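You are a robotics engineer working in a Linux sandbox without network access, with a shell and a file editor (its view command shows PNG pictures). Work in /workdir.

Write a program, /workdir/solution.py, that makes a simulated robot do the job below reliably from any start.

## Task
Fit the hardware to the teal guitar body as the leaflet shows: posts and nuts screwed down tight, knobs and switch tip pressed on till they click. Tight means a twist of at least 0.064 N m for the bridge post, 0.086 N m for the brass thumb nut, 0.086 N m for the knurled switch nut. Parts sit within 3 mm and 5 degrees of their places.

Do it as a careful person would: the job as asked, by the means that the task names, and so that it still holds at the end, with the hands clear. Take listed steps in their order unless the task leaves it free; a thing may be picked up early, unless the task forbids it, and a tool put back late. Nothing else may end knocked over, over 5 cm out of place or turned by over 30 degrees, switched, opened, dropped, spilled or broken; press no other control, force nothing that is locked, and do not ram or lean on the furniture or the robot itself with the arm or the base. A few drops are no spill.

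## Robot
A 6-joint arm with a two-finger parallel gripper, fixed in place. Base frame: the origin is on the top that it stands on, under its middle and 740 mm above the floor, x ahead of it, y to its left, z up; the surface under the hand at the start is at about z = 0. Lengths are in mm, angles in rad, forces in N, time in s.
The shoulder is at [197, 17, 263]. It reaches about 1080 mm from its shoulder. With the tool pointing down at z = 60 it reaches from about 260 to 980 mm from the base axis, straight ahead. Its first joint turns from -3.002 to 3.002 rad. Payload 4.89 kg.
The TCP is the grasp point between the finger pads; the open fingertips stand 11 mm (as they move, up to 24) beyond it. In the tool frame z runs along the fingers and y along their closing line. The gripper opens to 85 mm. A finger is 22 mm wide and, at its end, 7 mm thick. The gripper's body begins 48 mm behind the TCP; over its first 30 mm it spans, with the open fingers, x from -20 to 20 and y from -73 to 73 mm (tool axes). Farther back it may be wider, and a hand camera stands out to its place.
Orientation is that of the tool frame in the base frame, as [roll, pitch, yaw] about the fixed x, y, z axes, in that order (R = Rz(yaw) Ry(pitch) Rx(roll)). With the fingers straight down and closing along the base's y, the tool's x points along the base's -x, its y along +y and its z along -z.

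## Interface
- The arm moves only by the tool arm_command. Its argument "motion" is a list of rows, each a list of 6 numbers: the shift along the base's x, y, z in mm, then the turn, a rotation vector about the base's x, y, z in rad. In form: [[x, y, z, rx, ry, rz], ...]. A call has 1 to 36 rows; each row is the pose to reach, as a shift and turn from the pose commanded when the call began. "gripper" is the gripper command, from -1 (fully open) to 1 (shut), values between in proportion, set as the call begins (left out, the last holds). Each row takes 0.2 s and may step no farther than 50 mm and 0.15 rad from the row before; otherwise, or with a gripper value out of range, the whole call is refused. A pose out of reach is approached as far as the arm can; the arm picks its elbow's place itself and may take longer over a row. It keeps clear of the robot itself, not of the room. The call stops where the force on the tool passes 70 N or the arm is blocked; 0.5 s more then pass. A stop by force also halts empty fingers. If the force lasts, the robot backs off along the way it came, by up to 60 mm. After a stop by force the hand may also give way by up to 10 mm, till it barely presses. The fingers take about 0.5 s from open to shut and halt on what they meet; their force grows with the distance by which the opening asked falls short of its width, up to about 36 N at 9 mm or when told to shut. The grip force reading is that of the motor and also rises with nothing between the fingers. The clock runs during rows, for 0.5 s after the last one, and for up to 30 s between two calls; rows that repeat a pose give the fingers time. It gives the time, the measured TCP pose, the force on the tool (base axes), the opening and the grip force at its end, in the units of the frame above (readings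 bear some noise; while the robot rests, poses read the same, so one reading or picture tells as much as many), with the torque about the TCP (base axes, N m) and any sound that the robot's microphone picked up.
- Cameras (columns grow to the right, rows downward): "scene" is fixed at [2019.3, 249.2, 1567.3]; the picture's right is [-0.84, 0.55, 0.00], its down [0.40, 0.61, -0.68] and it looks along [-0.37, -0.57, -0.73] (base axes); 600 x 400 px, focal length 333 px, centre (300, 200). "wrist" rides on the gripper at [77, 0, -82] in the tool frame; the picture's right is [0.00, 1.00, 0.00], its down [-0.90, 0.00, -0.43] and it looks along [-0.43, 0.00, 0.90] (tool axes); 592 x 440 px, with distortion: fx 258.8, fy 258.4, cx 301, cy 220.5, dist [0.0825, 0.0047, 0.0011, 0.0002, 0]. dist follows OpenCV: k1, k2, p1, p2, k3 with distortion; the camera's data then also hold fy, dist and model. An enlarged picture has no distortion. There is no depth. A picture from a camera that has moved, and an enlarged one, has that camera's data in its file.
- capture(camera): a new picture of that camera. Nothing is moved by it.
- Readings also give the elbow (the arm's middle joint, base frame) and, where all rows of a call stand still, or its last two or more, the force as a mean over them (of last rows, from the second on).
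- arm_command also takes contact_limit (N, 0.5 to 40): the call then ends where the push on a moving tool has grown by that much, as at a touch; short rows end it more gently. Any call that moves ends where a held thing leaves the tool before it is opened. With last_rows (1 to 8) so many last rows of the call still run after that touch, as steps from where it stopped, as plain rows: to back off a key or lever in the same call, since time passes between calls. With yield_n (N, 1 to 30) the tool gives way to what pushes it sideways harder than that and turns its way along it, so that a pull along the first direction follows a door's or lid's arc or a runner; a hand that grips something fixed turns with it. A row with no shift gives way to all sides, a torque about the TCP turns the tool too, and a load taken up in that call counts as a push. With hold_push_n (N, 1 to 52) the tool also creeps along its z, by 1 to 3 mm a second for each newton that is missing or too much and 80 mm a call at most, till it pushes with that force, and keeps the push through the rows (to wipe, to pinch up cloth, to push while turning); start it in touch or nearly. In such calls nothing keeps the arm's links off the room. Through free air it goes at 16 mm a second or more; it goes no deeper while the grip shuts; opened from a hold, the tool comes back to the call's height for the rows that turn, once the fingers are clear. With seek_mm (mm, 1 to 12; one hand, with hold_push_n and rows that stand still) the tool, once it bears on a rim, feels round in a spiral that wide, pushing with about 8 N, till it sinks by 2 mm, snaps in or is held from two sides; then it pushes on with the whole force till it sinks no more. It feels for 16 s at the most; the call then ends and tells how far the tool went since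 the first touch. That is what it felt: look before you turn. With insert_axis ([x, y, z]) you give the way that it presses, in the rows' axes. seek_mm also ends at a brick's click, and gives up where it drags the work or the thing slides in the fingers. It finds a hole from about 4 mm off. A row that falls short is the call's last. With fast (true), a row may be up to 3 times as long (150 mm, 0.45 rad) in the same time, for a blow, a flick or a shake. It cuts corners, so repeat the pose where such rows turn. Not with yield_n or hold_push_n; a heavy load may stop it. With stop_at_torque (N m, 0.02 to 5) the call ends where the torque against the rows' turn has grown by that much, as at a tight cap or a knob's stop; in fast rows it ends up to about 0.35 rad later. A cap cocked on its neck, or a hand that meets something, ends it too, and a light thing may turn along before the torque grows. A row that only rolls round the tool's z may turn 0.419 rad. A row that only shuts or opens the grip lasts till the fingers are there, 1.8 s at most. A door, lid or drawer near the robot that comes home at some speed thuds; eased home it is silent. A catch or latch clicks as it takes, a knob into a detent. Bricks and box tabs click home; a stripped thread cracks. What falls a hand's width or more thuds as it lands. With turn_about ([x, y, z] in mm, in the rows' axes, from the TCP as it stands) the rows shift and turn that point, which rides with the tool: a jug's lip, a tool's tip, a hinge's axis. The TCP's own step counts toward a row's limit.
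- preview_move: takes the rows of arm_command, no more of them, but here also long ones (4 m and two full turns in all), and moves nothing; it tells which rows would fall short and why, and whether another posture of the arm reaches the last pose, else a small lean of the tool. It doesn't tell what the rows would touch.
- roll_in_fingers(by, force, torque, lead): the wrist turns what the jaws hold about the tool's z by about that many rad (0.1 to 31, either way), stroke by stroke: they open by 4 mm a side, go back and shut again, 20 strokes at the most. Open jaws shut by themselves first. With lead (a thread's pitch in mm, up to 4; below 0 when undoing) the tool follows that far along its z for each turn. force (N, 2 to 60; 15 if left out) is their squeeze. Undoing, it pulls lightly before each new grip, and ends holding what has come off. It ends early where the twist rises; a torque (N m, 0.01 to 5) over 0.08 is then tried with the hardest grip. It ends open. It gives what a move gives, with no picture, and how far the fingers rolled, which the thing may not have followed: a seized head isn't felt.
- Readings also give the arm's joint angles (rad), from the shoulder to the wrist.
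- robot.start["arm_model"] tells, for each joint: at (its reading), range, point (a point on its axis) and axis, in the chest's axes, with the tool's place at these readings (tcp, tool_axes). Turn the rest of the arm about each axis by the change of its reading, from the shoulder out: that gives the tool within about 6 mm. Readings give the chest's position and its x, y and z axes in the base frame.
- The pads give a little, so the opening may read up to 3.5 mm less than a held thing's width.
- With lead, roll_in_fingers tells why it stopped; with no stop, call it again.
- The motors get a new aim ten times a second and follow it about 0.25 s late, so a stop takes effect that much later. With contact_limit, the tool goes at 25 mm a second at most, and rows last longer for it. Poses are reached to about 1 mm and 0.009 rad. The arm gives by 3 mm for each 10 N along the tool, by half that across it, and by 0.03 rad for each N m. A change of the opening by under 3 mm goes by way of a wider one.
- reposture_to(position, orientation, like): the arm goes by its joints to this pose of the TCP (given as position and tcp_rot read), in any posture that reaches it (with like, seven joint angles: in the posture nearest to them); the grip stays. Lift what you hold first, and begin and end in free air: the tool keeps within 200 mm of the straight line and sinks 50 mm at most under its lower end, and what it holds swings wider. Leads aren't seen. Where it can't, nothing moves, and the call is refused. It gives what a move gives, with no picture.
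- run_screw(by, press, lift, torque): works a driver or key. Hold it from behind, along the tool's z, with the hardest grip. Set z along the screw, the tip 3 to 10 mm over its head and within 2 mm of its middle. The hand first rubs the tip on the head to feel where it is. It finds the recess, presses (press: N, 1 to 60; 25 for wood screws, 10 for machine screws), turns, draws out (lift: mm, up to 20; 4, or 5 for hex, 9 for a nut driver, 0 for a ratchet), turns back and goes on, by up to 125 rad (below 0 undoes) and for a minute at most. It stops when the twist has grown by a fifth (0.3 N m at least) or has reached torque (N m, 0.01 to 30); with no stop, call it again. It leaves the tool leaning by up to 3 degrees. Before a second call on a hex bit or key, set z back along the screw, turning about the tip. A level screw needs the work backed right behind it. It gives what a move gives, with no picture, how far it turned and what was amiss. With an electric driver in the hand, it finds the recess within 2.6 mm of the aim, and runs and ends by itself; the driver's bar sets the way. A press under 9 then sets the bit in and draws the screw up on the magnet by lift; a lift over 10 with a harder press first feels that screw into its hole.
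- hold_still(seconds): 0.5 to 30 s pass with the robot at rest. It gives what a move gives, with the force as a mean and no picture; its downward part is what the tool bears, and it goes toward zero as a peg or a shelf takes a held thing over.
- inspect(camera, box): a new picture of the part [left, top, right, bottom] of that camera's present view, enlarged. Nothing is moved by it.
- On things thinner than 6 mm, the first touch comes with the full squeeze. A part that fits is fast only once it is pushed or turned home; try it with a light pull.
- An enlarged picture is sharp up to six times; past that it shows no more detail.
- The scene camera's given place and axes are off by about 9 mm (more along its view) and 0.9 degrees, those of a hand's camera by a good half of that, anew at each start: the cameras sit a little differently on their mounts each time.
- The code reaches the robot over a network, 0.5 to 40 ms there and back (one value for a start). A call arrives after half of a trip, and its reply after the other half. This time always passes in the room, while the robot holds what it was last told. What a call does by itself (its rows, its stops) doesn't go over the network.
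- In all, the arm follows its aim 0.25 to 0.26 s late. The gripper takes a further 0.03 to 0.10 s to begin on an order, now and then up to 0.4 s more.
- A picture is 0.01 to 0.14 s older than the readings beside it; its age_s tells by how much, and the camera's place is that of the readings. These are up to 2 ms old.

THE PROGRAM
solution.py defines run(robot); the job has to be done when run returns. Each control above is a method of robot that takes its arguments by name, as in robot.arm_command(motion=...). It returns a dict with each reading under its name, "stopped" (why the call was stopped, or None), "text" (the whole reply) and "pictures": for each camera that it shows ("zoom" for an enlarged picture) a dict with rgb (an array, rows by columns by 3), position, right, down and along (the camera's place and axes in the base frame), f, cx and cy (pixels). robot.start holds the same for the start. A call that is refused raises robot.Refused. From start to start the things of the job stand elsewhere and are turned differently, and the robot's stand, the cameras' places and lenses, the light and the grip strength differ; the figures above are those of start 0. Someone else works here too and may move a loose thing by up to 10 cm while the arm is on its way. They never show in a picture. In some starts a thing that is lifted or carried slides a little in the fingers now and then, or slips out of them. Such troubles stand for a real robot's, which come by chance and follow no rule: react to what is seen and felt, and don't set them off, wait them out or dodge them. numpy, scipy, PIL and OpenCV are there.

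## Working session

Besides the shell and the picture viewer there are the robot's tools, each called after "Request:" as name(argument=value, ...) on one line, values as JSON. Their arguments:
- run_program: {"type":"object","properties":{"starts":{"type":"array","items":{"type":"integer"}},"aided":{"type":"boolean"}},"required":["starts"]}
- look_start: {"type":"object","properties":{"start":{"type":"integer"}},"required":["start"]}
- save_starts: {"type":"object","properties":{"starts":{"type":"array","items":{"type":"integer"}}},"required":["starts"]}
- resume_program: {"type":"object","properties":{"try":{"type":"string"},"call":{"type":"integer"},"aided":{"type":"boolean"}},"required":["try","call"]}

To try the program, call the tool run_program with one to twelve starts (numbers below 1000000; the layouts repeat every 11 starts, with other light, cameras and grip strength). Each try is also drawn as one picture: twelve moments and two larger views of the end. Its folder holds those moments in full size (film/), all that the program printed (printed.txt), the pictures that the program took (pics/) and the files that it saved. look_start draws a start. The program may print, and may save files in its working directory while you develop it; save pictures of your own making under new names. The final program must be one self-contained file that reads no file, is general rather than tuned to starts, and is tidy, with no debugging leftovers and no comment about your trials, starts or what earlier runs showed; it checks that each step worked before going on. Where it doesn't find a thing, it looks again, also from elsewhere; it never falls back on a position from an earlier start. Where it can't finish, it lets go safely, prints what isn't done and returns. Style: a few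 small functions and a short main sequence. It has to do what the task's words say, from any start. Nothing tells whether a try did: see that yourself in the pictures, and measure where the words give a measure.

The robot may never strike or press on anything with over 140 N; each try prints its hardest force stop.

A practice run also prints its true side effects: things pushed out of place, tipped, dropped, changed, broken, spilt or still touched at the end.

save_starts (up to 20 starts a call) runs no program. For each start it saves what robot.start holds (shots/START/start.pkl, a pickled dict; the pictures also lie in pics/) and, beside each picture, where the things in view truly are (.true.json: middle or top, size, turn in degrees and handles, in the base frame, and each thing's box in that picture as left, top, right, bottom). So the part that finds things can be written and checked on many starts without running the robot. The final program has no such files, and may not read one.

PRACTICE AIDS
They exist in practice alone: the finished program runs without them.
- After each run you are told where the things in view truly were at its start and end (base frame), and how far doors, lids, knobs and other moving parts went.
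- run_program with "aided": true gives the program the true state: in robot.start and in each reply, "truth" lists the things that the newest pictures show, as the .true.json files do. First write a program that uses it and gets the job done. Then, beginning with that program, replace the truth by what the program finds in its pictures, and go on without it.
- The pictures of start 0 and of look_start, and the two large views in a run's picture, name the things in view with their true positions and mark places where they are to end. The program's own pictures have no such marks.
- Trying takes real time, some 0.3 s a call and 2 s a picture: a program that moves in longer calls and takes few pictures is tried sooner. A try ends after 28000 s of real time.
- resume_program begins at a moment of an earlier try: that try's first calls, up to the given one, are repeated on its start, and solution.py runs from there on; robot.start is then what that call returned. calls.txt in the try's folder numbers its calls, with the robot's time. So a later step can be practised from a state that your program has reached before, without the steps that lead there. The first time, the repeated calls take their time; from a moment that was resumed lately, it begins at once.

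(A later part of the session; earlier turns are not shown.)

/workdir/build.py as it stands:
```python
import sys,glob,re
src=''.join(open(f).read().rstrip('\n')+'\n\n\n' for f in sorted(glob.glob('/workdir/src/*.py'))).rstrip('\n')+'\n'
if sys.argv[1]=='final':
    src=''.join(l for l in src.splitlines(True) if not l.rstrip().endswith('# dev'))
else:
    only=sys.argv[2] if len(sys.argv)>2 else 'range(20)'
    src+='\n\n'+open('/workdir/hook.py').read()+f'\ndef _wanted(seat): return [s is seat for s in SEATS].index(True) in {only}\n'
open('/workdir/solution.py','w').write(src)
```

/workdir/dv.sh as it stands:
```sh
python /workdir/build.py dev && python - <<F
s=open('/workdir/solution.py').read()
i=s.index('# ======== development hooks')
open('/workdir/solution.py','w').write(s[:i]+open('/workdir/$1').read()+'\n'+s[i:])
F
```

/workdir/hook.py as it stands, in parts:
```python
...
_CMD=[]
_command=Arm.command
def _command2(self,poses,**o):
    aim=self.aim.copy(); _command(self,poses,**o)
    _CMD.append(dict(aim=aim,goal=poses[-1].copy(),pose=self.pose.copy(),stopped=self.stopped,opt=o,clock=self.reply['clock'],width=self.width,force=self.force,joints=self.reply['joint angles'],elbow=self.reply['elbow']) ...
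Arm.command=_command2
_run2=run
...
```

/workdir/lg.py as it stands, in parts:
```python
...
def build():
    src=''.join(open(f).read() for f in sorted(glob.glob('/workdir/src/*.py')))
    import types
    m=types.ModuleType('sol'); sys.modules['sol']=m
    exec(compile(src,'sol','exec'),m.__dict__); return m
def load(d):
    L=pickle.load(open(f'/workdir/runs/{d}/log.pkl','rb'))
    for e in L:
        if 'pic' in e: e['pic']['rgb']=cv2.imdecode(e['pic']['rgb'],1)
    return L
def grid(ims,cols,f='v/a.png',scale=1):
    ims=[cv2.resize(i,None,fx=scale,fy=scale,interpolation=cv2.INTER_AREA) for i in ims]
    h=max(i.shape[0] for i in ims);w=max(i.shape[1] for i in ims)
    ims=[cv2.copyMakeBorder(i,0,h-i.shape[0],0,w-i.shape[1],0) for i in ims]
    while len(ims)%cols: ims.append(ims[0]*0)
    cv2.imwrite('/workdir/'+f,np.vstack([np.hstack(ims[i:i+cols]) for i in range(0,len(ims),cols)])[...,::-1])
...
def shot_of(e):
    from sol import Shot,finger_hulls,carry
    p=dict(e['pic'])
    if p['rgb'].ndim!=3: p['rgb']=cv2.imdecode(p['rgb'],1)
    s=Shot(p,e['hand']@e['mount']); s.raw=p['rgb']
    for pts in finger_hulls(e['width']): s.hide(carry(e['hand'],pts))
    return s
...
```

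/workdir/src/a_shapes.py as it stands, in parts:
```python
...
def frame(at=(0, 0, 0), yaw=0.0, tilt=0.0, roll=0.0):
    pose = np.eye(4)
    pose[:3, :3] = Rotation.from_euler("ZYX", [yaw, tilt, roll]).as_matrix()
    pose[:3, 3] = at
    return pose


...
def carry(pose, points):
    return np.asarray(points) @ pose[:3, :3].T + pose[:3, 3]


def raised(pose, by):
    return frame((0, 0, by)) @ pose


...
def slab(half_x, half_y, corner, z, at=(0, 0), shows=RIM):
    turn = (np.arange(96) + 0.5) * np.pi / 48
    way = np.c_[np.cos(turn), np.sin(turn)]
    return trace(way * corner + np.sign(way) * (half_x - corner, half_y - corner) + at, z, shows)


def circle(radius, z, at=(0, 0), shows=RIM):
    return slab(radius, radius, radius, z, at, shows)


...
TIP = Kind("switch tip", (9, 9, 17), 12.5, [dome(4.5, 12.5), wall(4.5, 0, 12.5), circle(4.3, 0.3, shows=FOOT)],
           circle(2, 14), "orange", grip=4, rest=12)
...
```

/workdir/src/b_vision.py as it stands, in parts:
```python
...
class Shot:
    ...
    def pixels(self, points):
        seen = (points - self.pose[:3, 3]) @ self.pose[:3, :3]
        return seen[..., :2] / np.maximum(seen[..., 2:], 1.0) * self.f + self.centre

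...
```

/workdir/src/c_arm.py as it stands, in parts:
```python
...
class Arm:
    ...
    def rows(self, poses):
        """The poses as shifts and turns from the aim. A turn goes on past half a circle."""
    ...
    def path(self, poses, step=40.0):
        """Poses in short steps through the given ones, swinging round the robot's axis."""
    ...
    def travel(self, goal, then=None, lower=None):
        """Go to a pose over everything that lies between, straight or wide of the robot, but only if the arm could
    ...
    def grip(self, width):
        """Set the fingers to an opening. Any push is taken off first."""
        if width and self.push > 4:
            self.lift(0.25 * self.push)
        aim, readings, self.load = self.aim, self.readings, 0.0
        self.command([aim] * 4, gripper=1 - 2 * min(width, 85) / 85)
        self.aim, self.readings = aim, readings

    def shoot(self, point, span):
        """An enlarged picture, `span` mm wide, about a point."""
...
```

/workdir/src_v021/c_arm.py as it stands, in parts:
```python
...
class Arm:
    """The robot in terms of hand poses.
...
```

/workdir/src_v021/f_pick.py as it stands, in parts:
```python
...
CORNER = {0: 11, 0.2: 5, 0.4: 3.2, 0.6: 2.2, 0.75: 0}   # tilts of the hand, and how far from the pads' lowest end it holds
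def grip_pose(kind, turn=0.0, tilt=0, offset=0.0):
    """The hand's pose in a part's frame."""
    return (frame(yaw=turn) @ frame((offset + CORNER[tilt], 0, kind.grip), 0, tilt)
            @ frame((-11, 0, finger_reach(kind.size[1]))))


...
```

View /workdir/v/a.png

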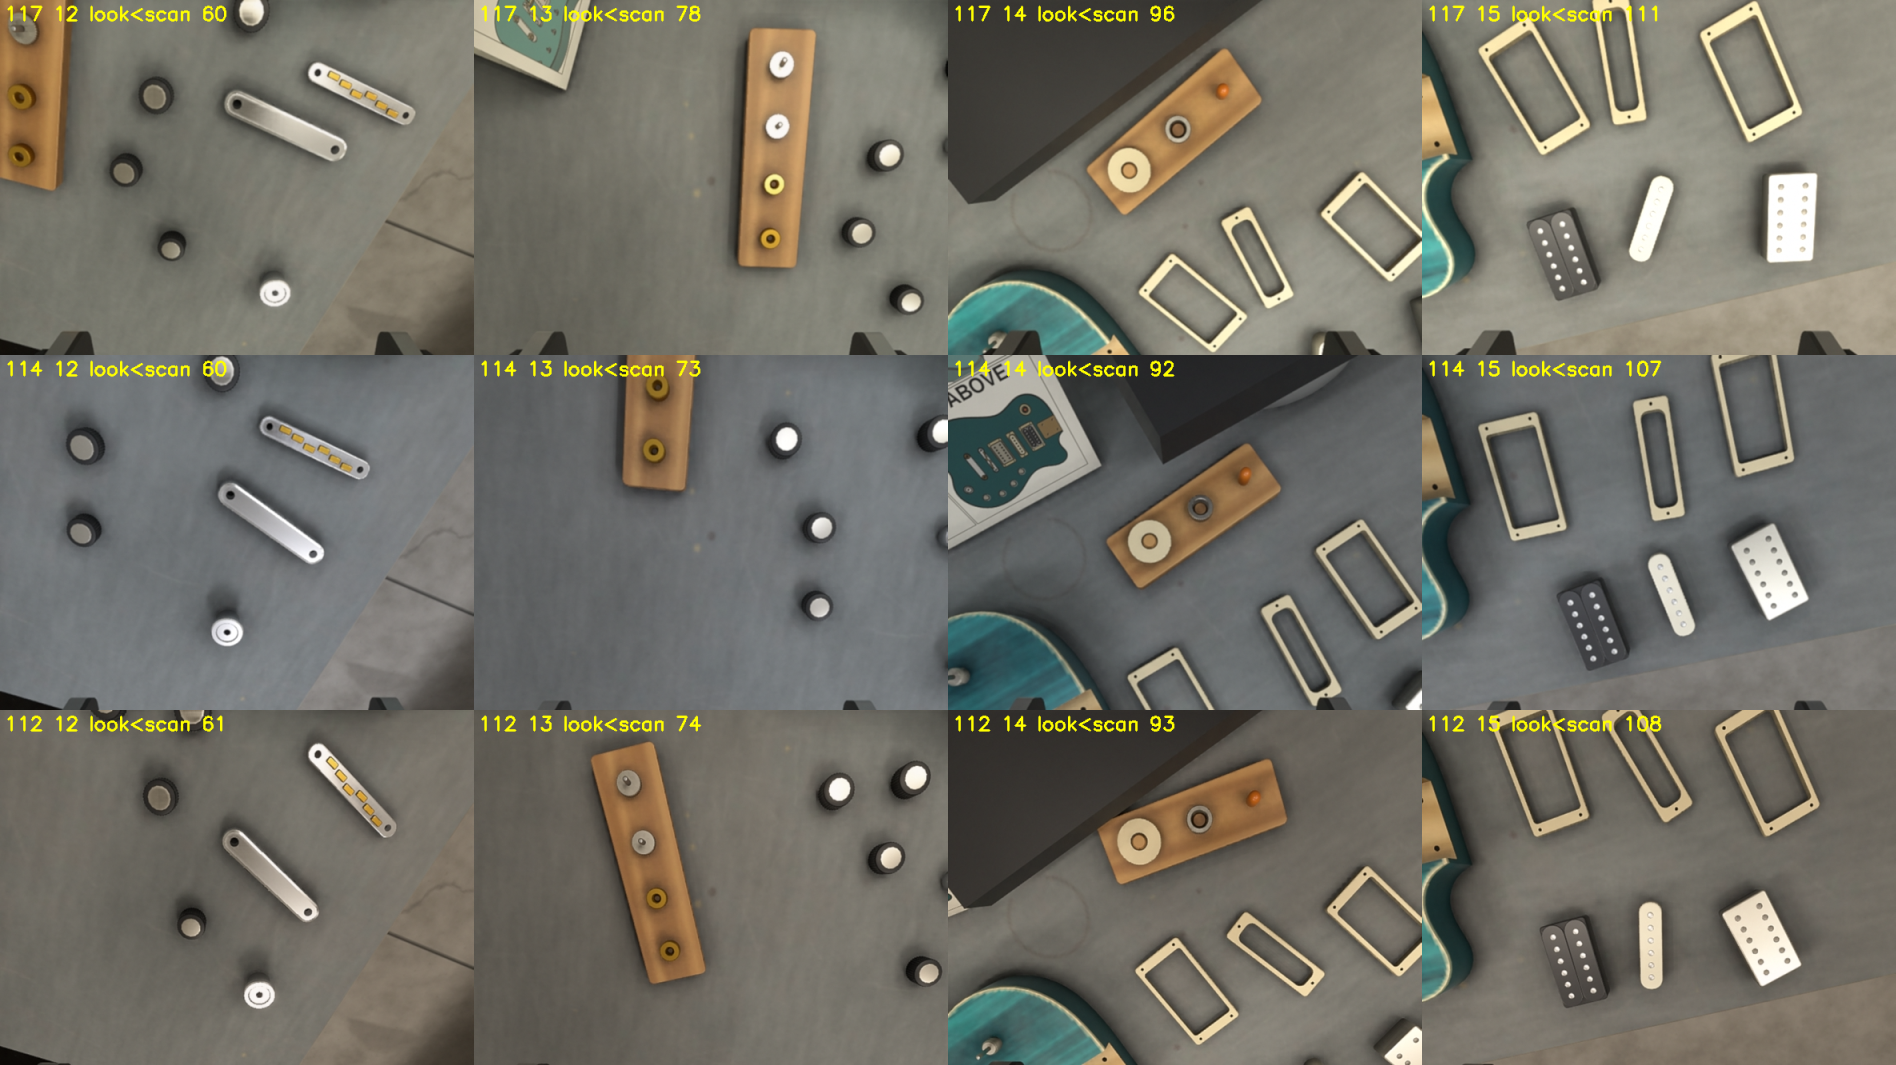

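```bash
cd /workdir && cat > ped.py <<'F'
from lg import *
S=build(); from sol import *
ims=[]
for s in (112,114,117,118,120,113):
    L=load(f'021_start{s}'); e=L[14]; sh=shot_of(e); im=sh.raw.copy()
    im=np.clip((im/255.)**0.55*255,0,255).astype(np.uint8)
    for z,c in ((0,(255,0,0)),(100,(0,255,0))):
        pts=slab(150,150,1,z,(-10,0))[:,:3]
        for u,v in sh.pixels(pts): cv2.circle(im,(int(u),int(v)),1,c,-1)
    ims.append(im)
grid(ims,3,scale=1.05)
F
python ped.py
```

```text
(no output)
```

View /workdir/v/a.png

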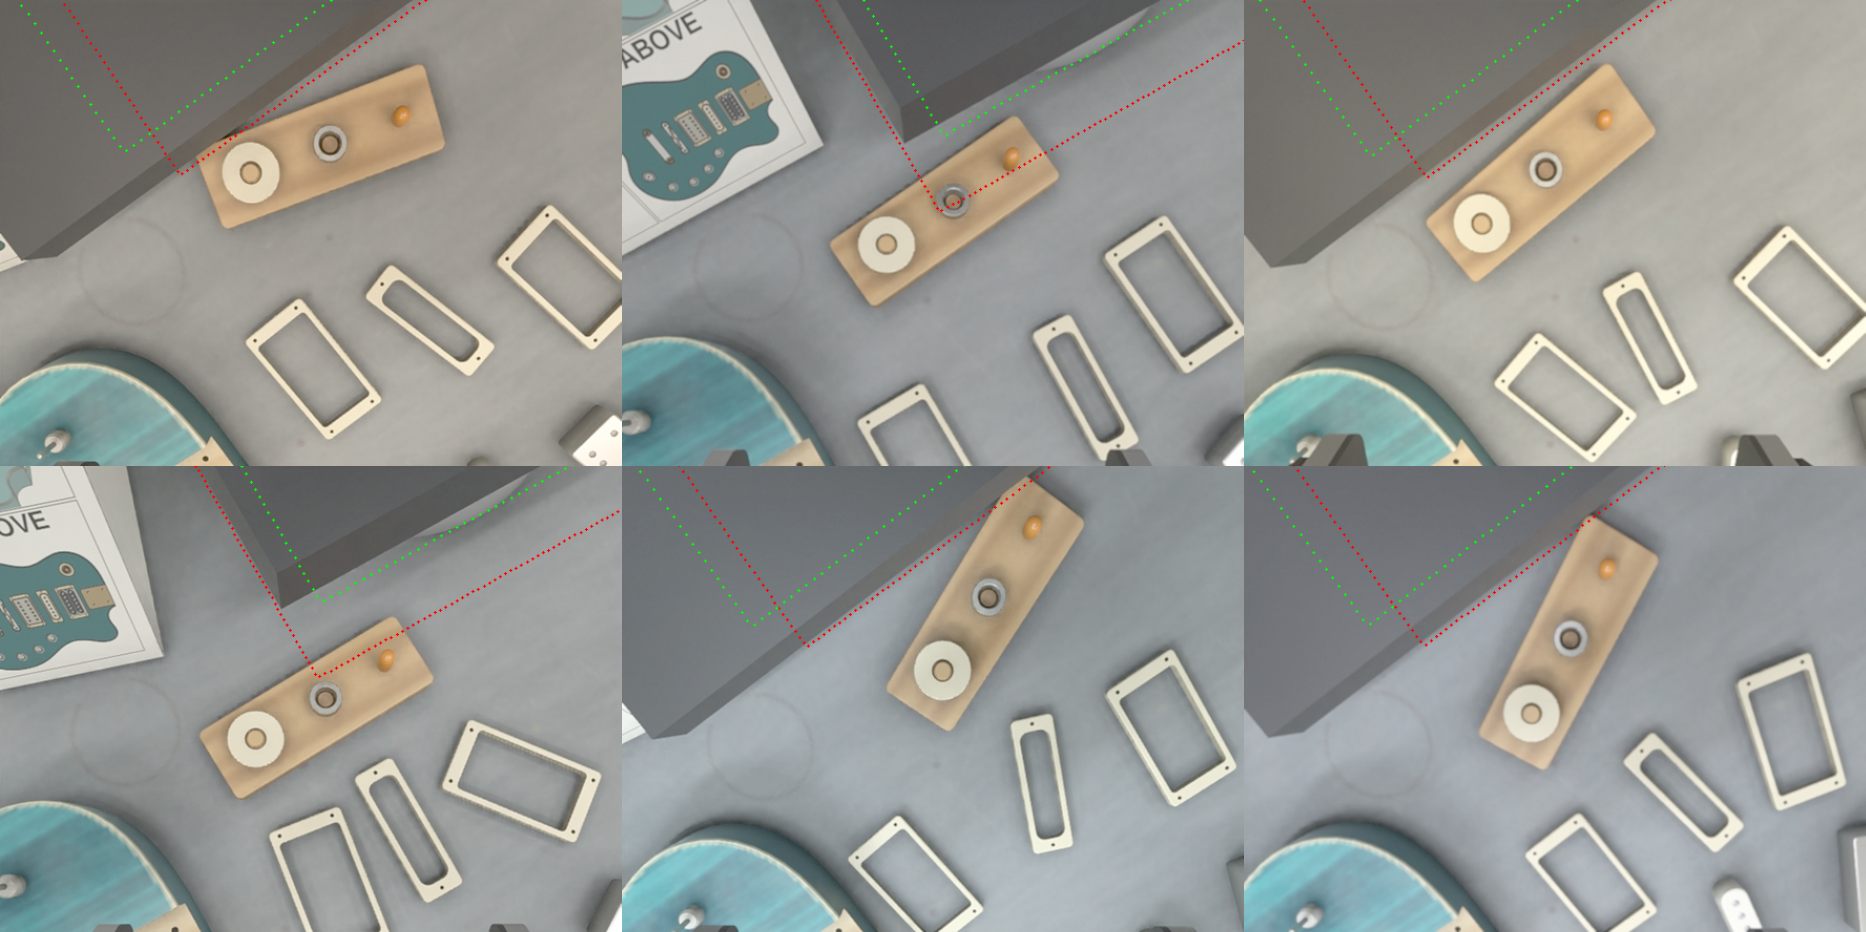

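```bash
cd /workdir && cat > e31.py <<'F'
def run(robot):
    import re
    arm=Arm(robot)
    arm.grip(16)
    for pose in (frame((330,-60,60),0.0,1.1),frame((330,60,120),0.5,0.9),frame((330,-200,160),-0.4,0.9)):
        print(arm.travel(pose)); arm.shoot(carry(arm.pose,(-20,0,-50)),3000)
    print(arm.travel(frame((300,-7,150),0,0.6)))
    def ok(poses):
        steps=arm.path(poses,12)
        t=robot.preview_move(motion=arm.rows(steps[-36:]))['text']
        return 'short' not in t
    for at in ((163,-7),(169,-38),(176,-25)):
      for tilt in (0.6,0.75,0.95):
        CORNER[0.95]=-2
        out=[]
        for yaw in (-45,-20,0,20,45):
            g=frame((*at,12))@grip_pose(TIP,np.radians(yaw),tilt)
            r=''
            for up in (0,8,14,26,60):
                h=raised(g,up); r+='Y' if ok([h@frame((0,0,80)),h]) else '.'
                if r[-1]=='.': break
            out.append(r.ljust(5))
        print(at,tilt,out)
F
bash dv.sh e31.py
```

```text
(no output)
```

Request:
run_program(starts=[120], aided=true)

```text
start 120: the program crashed; ended at 2 s after 1 calls; force stops 0; side effects: none; picture: runs/023_start120/film.png
truly, at the start (base frame, mm): black pickup middle [446.0, -185.0, 11.0], turned 82.0 degrees; wide pickup ring middle [301.0, -181.0, 4.0], turned 96.0 degrees; slim white pickup middle [454.0, -67.0, 11.0], turned 104.0 degrees; silver pickup middle [447.0, 8.0, 11.0], turned 76.0 degrees; wide pickup ring middle [309.0, 9.0, 4.0], turned 90.0 degrees; saddle bridge middle [408.0, -665.0, 6.0], turned 89.0 degrees; tailpiece middle [390.0, -740.0, 6.0], turned 88.0 degrees; teal guitar body middle [312.0, -429.0, 35.0], turned 90.0 degrees
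truly, at the end (base frame, mm): black pickup middle [446.0, -185.0, 11.0], turned 82.0 degrees; wide pickup ring middle [301.0, -181.0, 4.0], turned 96.0 degrees; slim white pickup middle [454.0, -67.0, 11.0], turned 104.0 degrees; silver pickup middle [447.0, 8.0, 11.0], turned 76.0 degrees; wide pickup ring middle [309.0, 9.0, 4.0], turned 90.0 degrees; saddle bridge middle [408.0, -665.0, 6.0], turned 89.0 degrees; tailpiece middle [390.0, -740.0, 6.0], turned 88.0 degrees; teal guitar body middle [312.0, -429.0, 35.0], turned 90.0 degrees
...........................................................................................................................................................................................................................................................................................................................................................................................................................................................................................................................................................................................................................................................................................................................................................................................................................................................................................................................................................................................................................................................................................................................................................................................................................................................................................................................................................................................................
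Traceback (most recent call last):
  File "solution.py", line 1108, in run
    try: _run2(robot)
         ~~~~~^^^^^^^
  File "solution.py", line 1089, in run
    try: _run(robot)
         ~~~~^^^^^^^
  File "solution.py", line 1046, in run
    arm.grip(16)
    ~~~~~~~~^^^^
  File "solution.py", line 588, in grip
    self.command([aim] * 4, gripper=1 - 2 * min(width, 85) / 85)
    ~~~~~~~~~~~~^^^^^^^^^^^^^^^^^^^^^^^^^^^^^^^^^^^^^^^^^^^^^^^^
  File "solution.py", line 1104, in _command2
    _CMD.append(dict(aim=aim,goal=poses[-1].copy(),pose=self.pose.copy(),stopped=self.stopped,opt=o,clock=self.reply['clock'],width=self.width,force=self.force,joints=self.reply['joint angles'],elbow=self.reply['elbow']))
                                                                                                                                                     ^^^^^^^^^^
AttributeError: 'Arm' object has no attribute 'force'
```

```bash
cd /workdir && sed -i "s/force=self.force,/force=np.array(self.reply['ft_force']),/" hook.py && python - <<'F'
s=open('/workdir/hook.py').read()
s=s.replace("""    aim=self.aim.copy(); _command(self,poses,**o)
    _CMD.append(""","""    aim=self.aim.copy()
    try: _command(self,poses,**o)
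    finally: _CMD.append(""")
open('/workdir/hook.py','w').write(s)
F
bash dv.sh e31.py
```

```text
(no output)
```

Request:
run_program(starts=[120], aided=true)

```text
start 120: the program ran to its end; ended at 17 s after 149 calls; force stops 0; side effects: none; picture: runs/024_start120/film.png
truly, at the start (base frame, mm): black pickup middle [446.0, -185.0, 11.0], turned 82.0 degrees; wide pickup ring middle [301.0, -181.0, 4.0], turned 96.0 degrees; slim white pickup middle [454.0, -67.0, 11.0], turned 104.0 degrees; silver pickup middle [447.0, 8.0, 11.0], turned 76.0 degrees; wide pickup ring middle [309.0, 9.0, 4.0], turned 90.0 degrees; saddle bridge middle [408.0, -665.0, 6.0], turned 89.0 degrees; tailpiece middle [390.0, -740.0, 6.0], turned 88.0 degrees; teal guitar body middle [312.0, -429.0, 35.0], turned 90.0 degrees
truly, at the end (base frame, mm): black pickup middle [446.0, -185.0, 11.0], turned 82.0 degrees; wide pickup ring middle [301.0, -181.0, 4.0], turned 96.0 degrees; slim white pickup middle [454.0, -67.0, 11.0], turned 104.0 degrees; slim pickup ring middle [293.0, -76.0, 4.0], turned 68.0 degrees; silver pickup middle [447.0, 8.0, 11.0], turned 76.0 degrees; wide pickup ring middle [309.0, 9.0, 4.0], turned 90.0 degrees; saddle bridge middle [408.0, -665.0, 6.0], turned 89.0 degrees; tailpiece middle [390.0, -740.0, 6.0], turned 88.0 degrees; switch disc middle [198.0, -89.0, 21.0], turned 112.0 degrees; knurled switch nut middle [180.0, -45.0, 16.0], turned 112.0 degrees; switch tip middle [164.0, -6.0, 21.0], turned 112.0 degrees; switch parts holder middle [182.0, -50.0, 12.0], turned 112.0 degrees; short tone bar middle [310.0, 392.0, 7.0], turned -180.0 degrees
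................................................................................................................................................................................................................................................................................................................................................................................................................................................................................................................................................................................................................................................................................................................................................................................................................................................................................................................................................................................................................................................................................................................................................................................................................................................................................................................................................................................................................................................................................................................................................................................................................................................................................................................................................................................................................................................................................................................................................................................................................................................................................................................................................................................................................................................................................................................................................................................................................................................................................................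...................................................................................................
```

```bash
cd /workdir && grep -v '^\.\.\.' runs/024_start120/printed.txt; python - <<'F'
from lg import *
S=build(); from sol import *
ims=[]
for e in load('024_start120'):
    sh=shot_of(e); im=np.clip((sh.raw/255.)**0.55*255,0,255).astype(np.uint8)
    for z,c in ((50,(255,0,0)),(100,(0,255,0))):
        for u,v in sh.pixels(slab(155,165,1,z,(0,-80))[:,:3]): cv2.circle(im,(int(u),int(v)),1,c,-1)
    ims.append(im)
grid(ims,3,scale=1.05)
F
```

```text
True
True
True
True
(163, -7) 0.6 ['.    ', '.    ', '.    ', '.    ', '.    ']
(163, -7) 0.75 ['.    ', 'YYY. ', 'YYYY.', 'YYY. ', '.    ']
(163, -7) 0.95 ['Y.   ', 'YYYY.', 'YYYY.', 'YYYY.', 'Y.   ']
(169, -38) 0.6 ['.    ', '.    ', '.    ', '.    ', '.    ']
(169, -38) 0.75 ['.    ', 'YYYY.', 'YYYYY', 'YYYY.', '.    ']
(169, -38) 0.95 ['YYYY.', 'YYYY.', 'YYYYY', 'YYYY.', 'YYYY.']
(176, -25) 0.6 ['.    ', '.    ', '.    ', '.    ', '.    ']
(176, -25) 0.75 ['YYYYY', 'YYYYY', 'YYYYY', 'YYYYY', '.    ']
(176, -25) 0.95 ['YYYYY', 'YYYYY', 'YYYYY', 'YYYYY', 'YYYYY']
```

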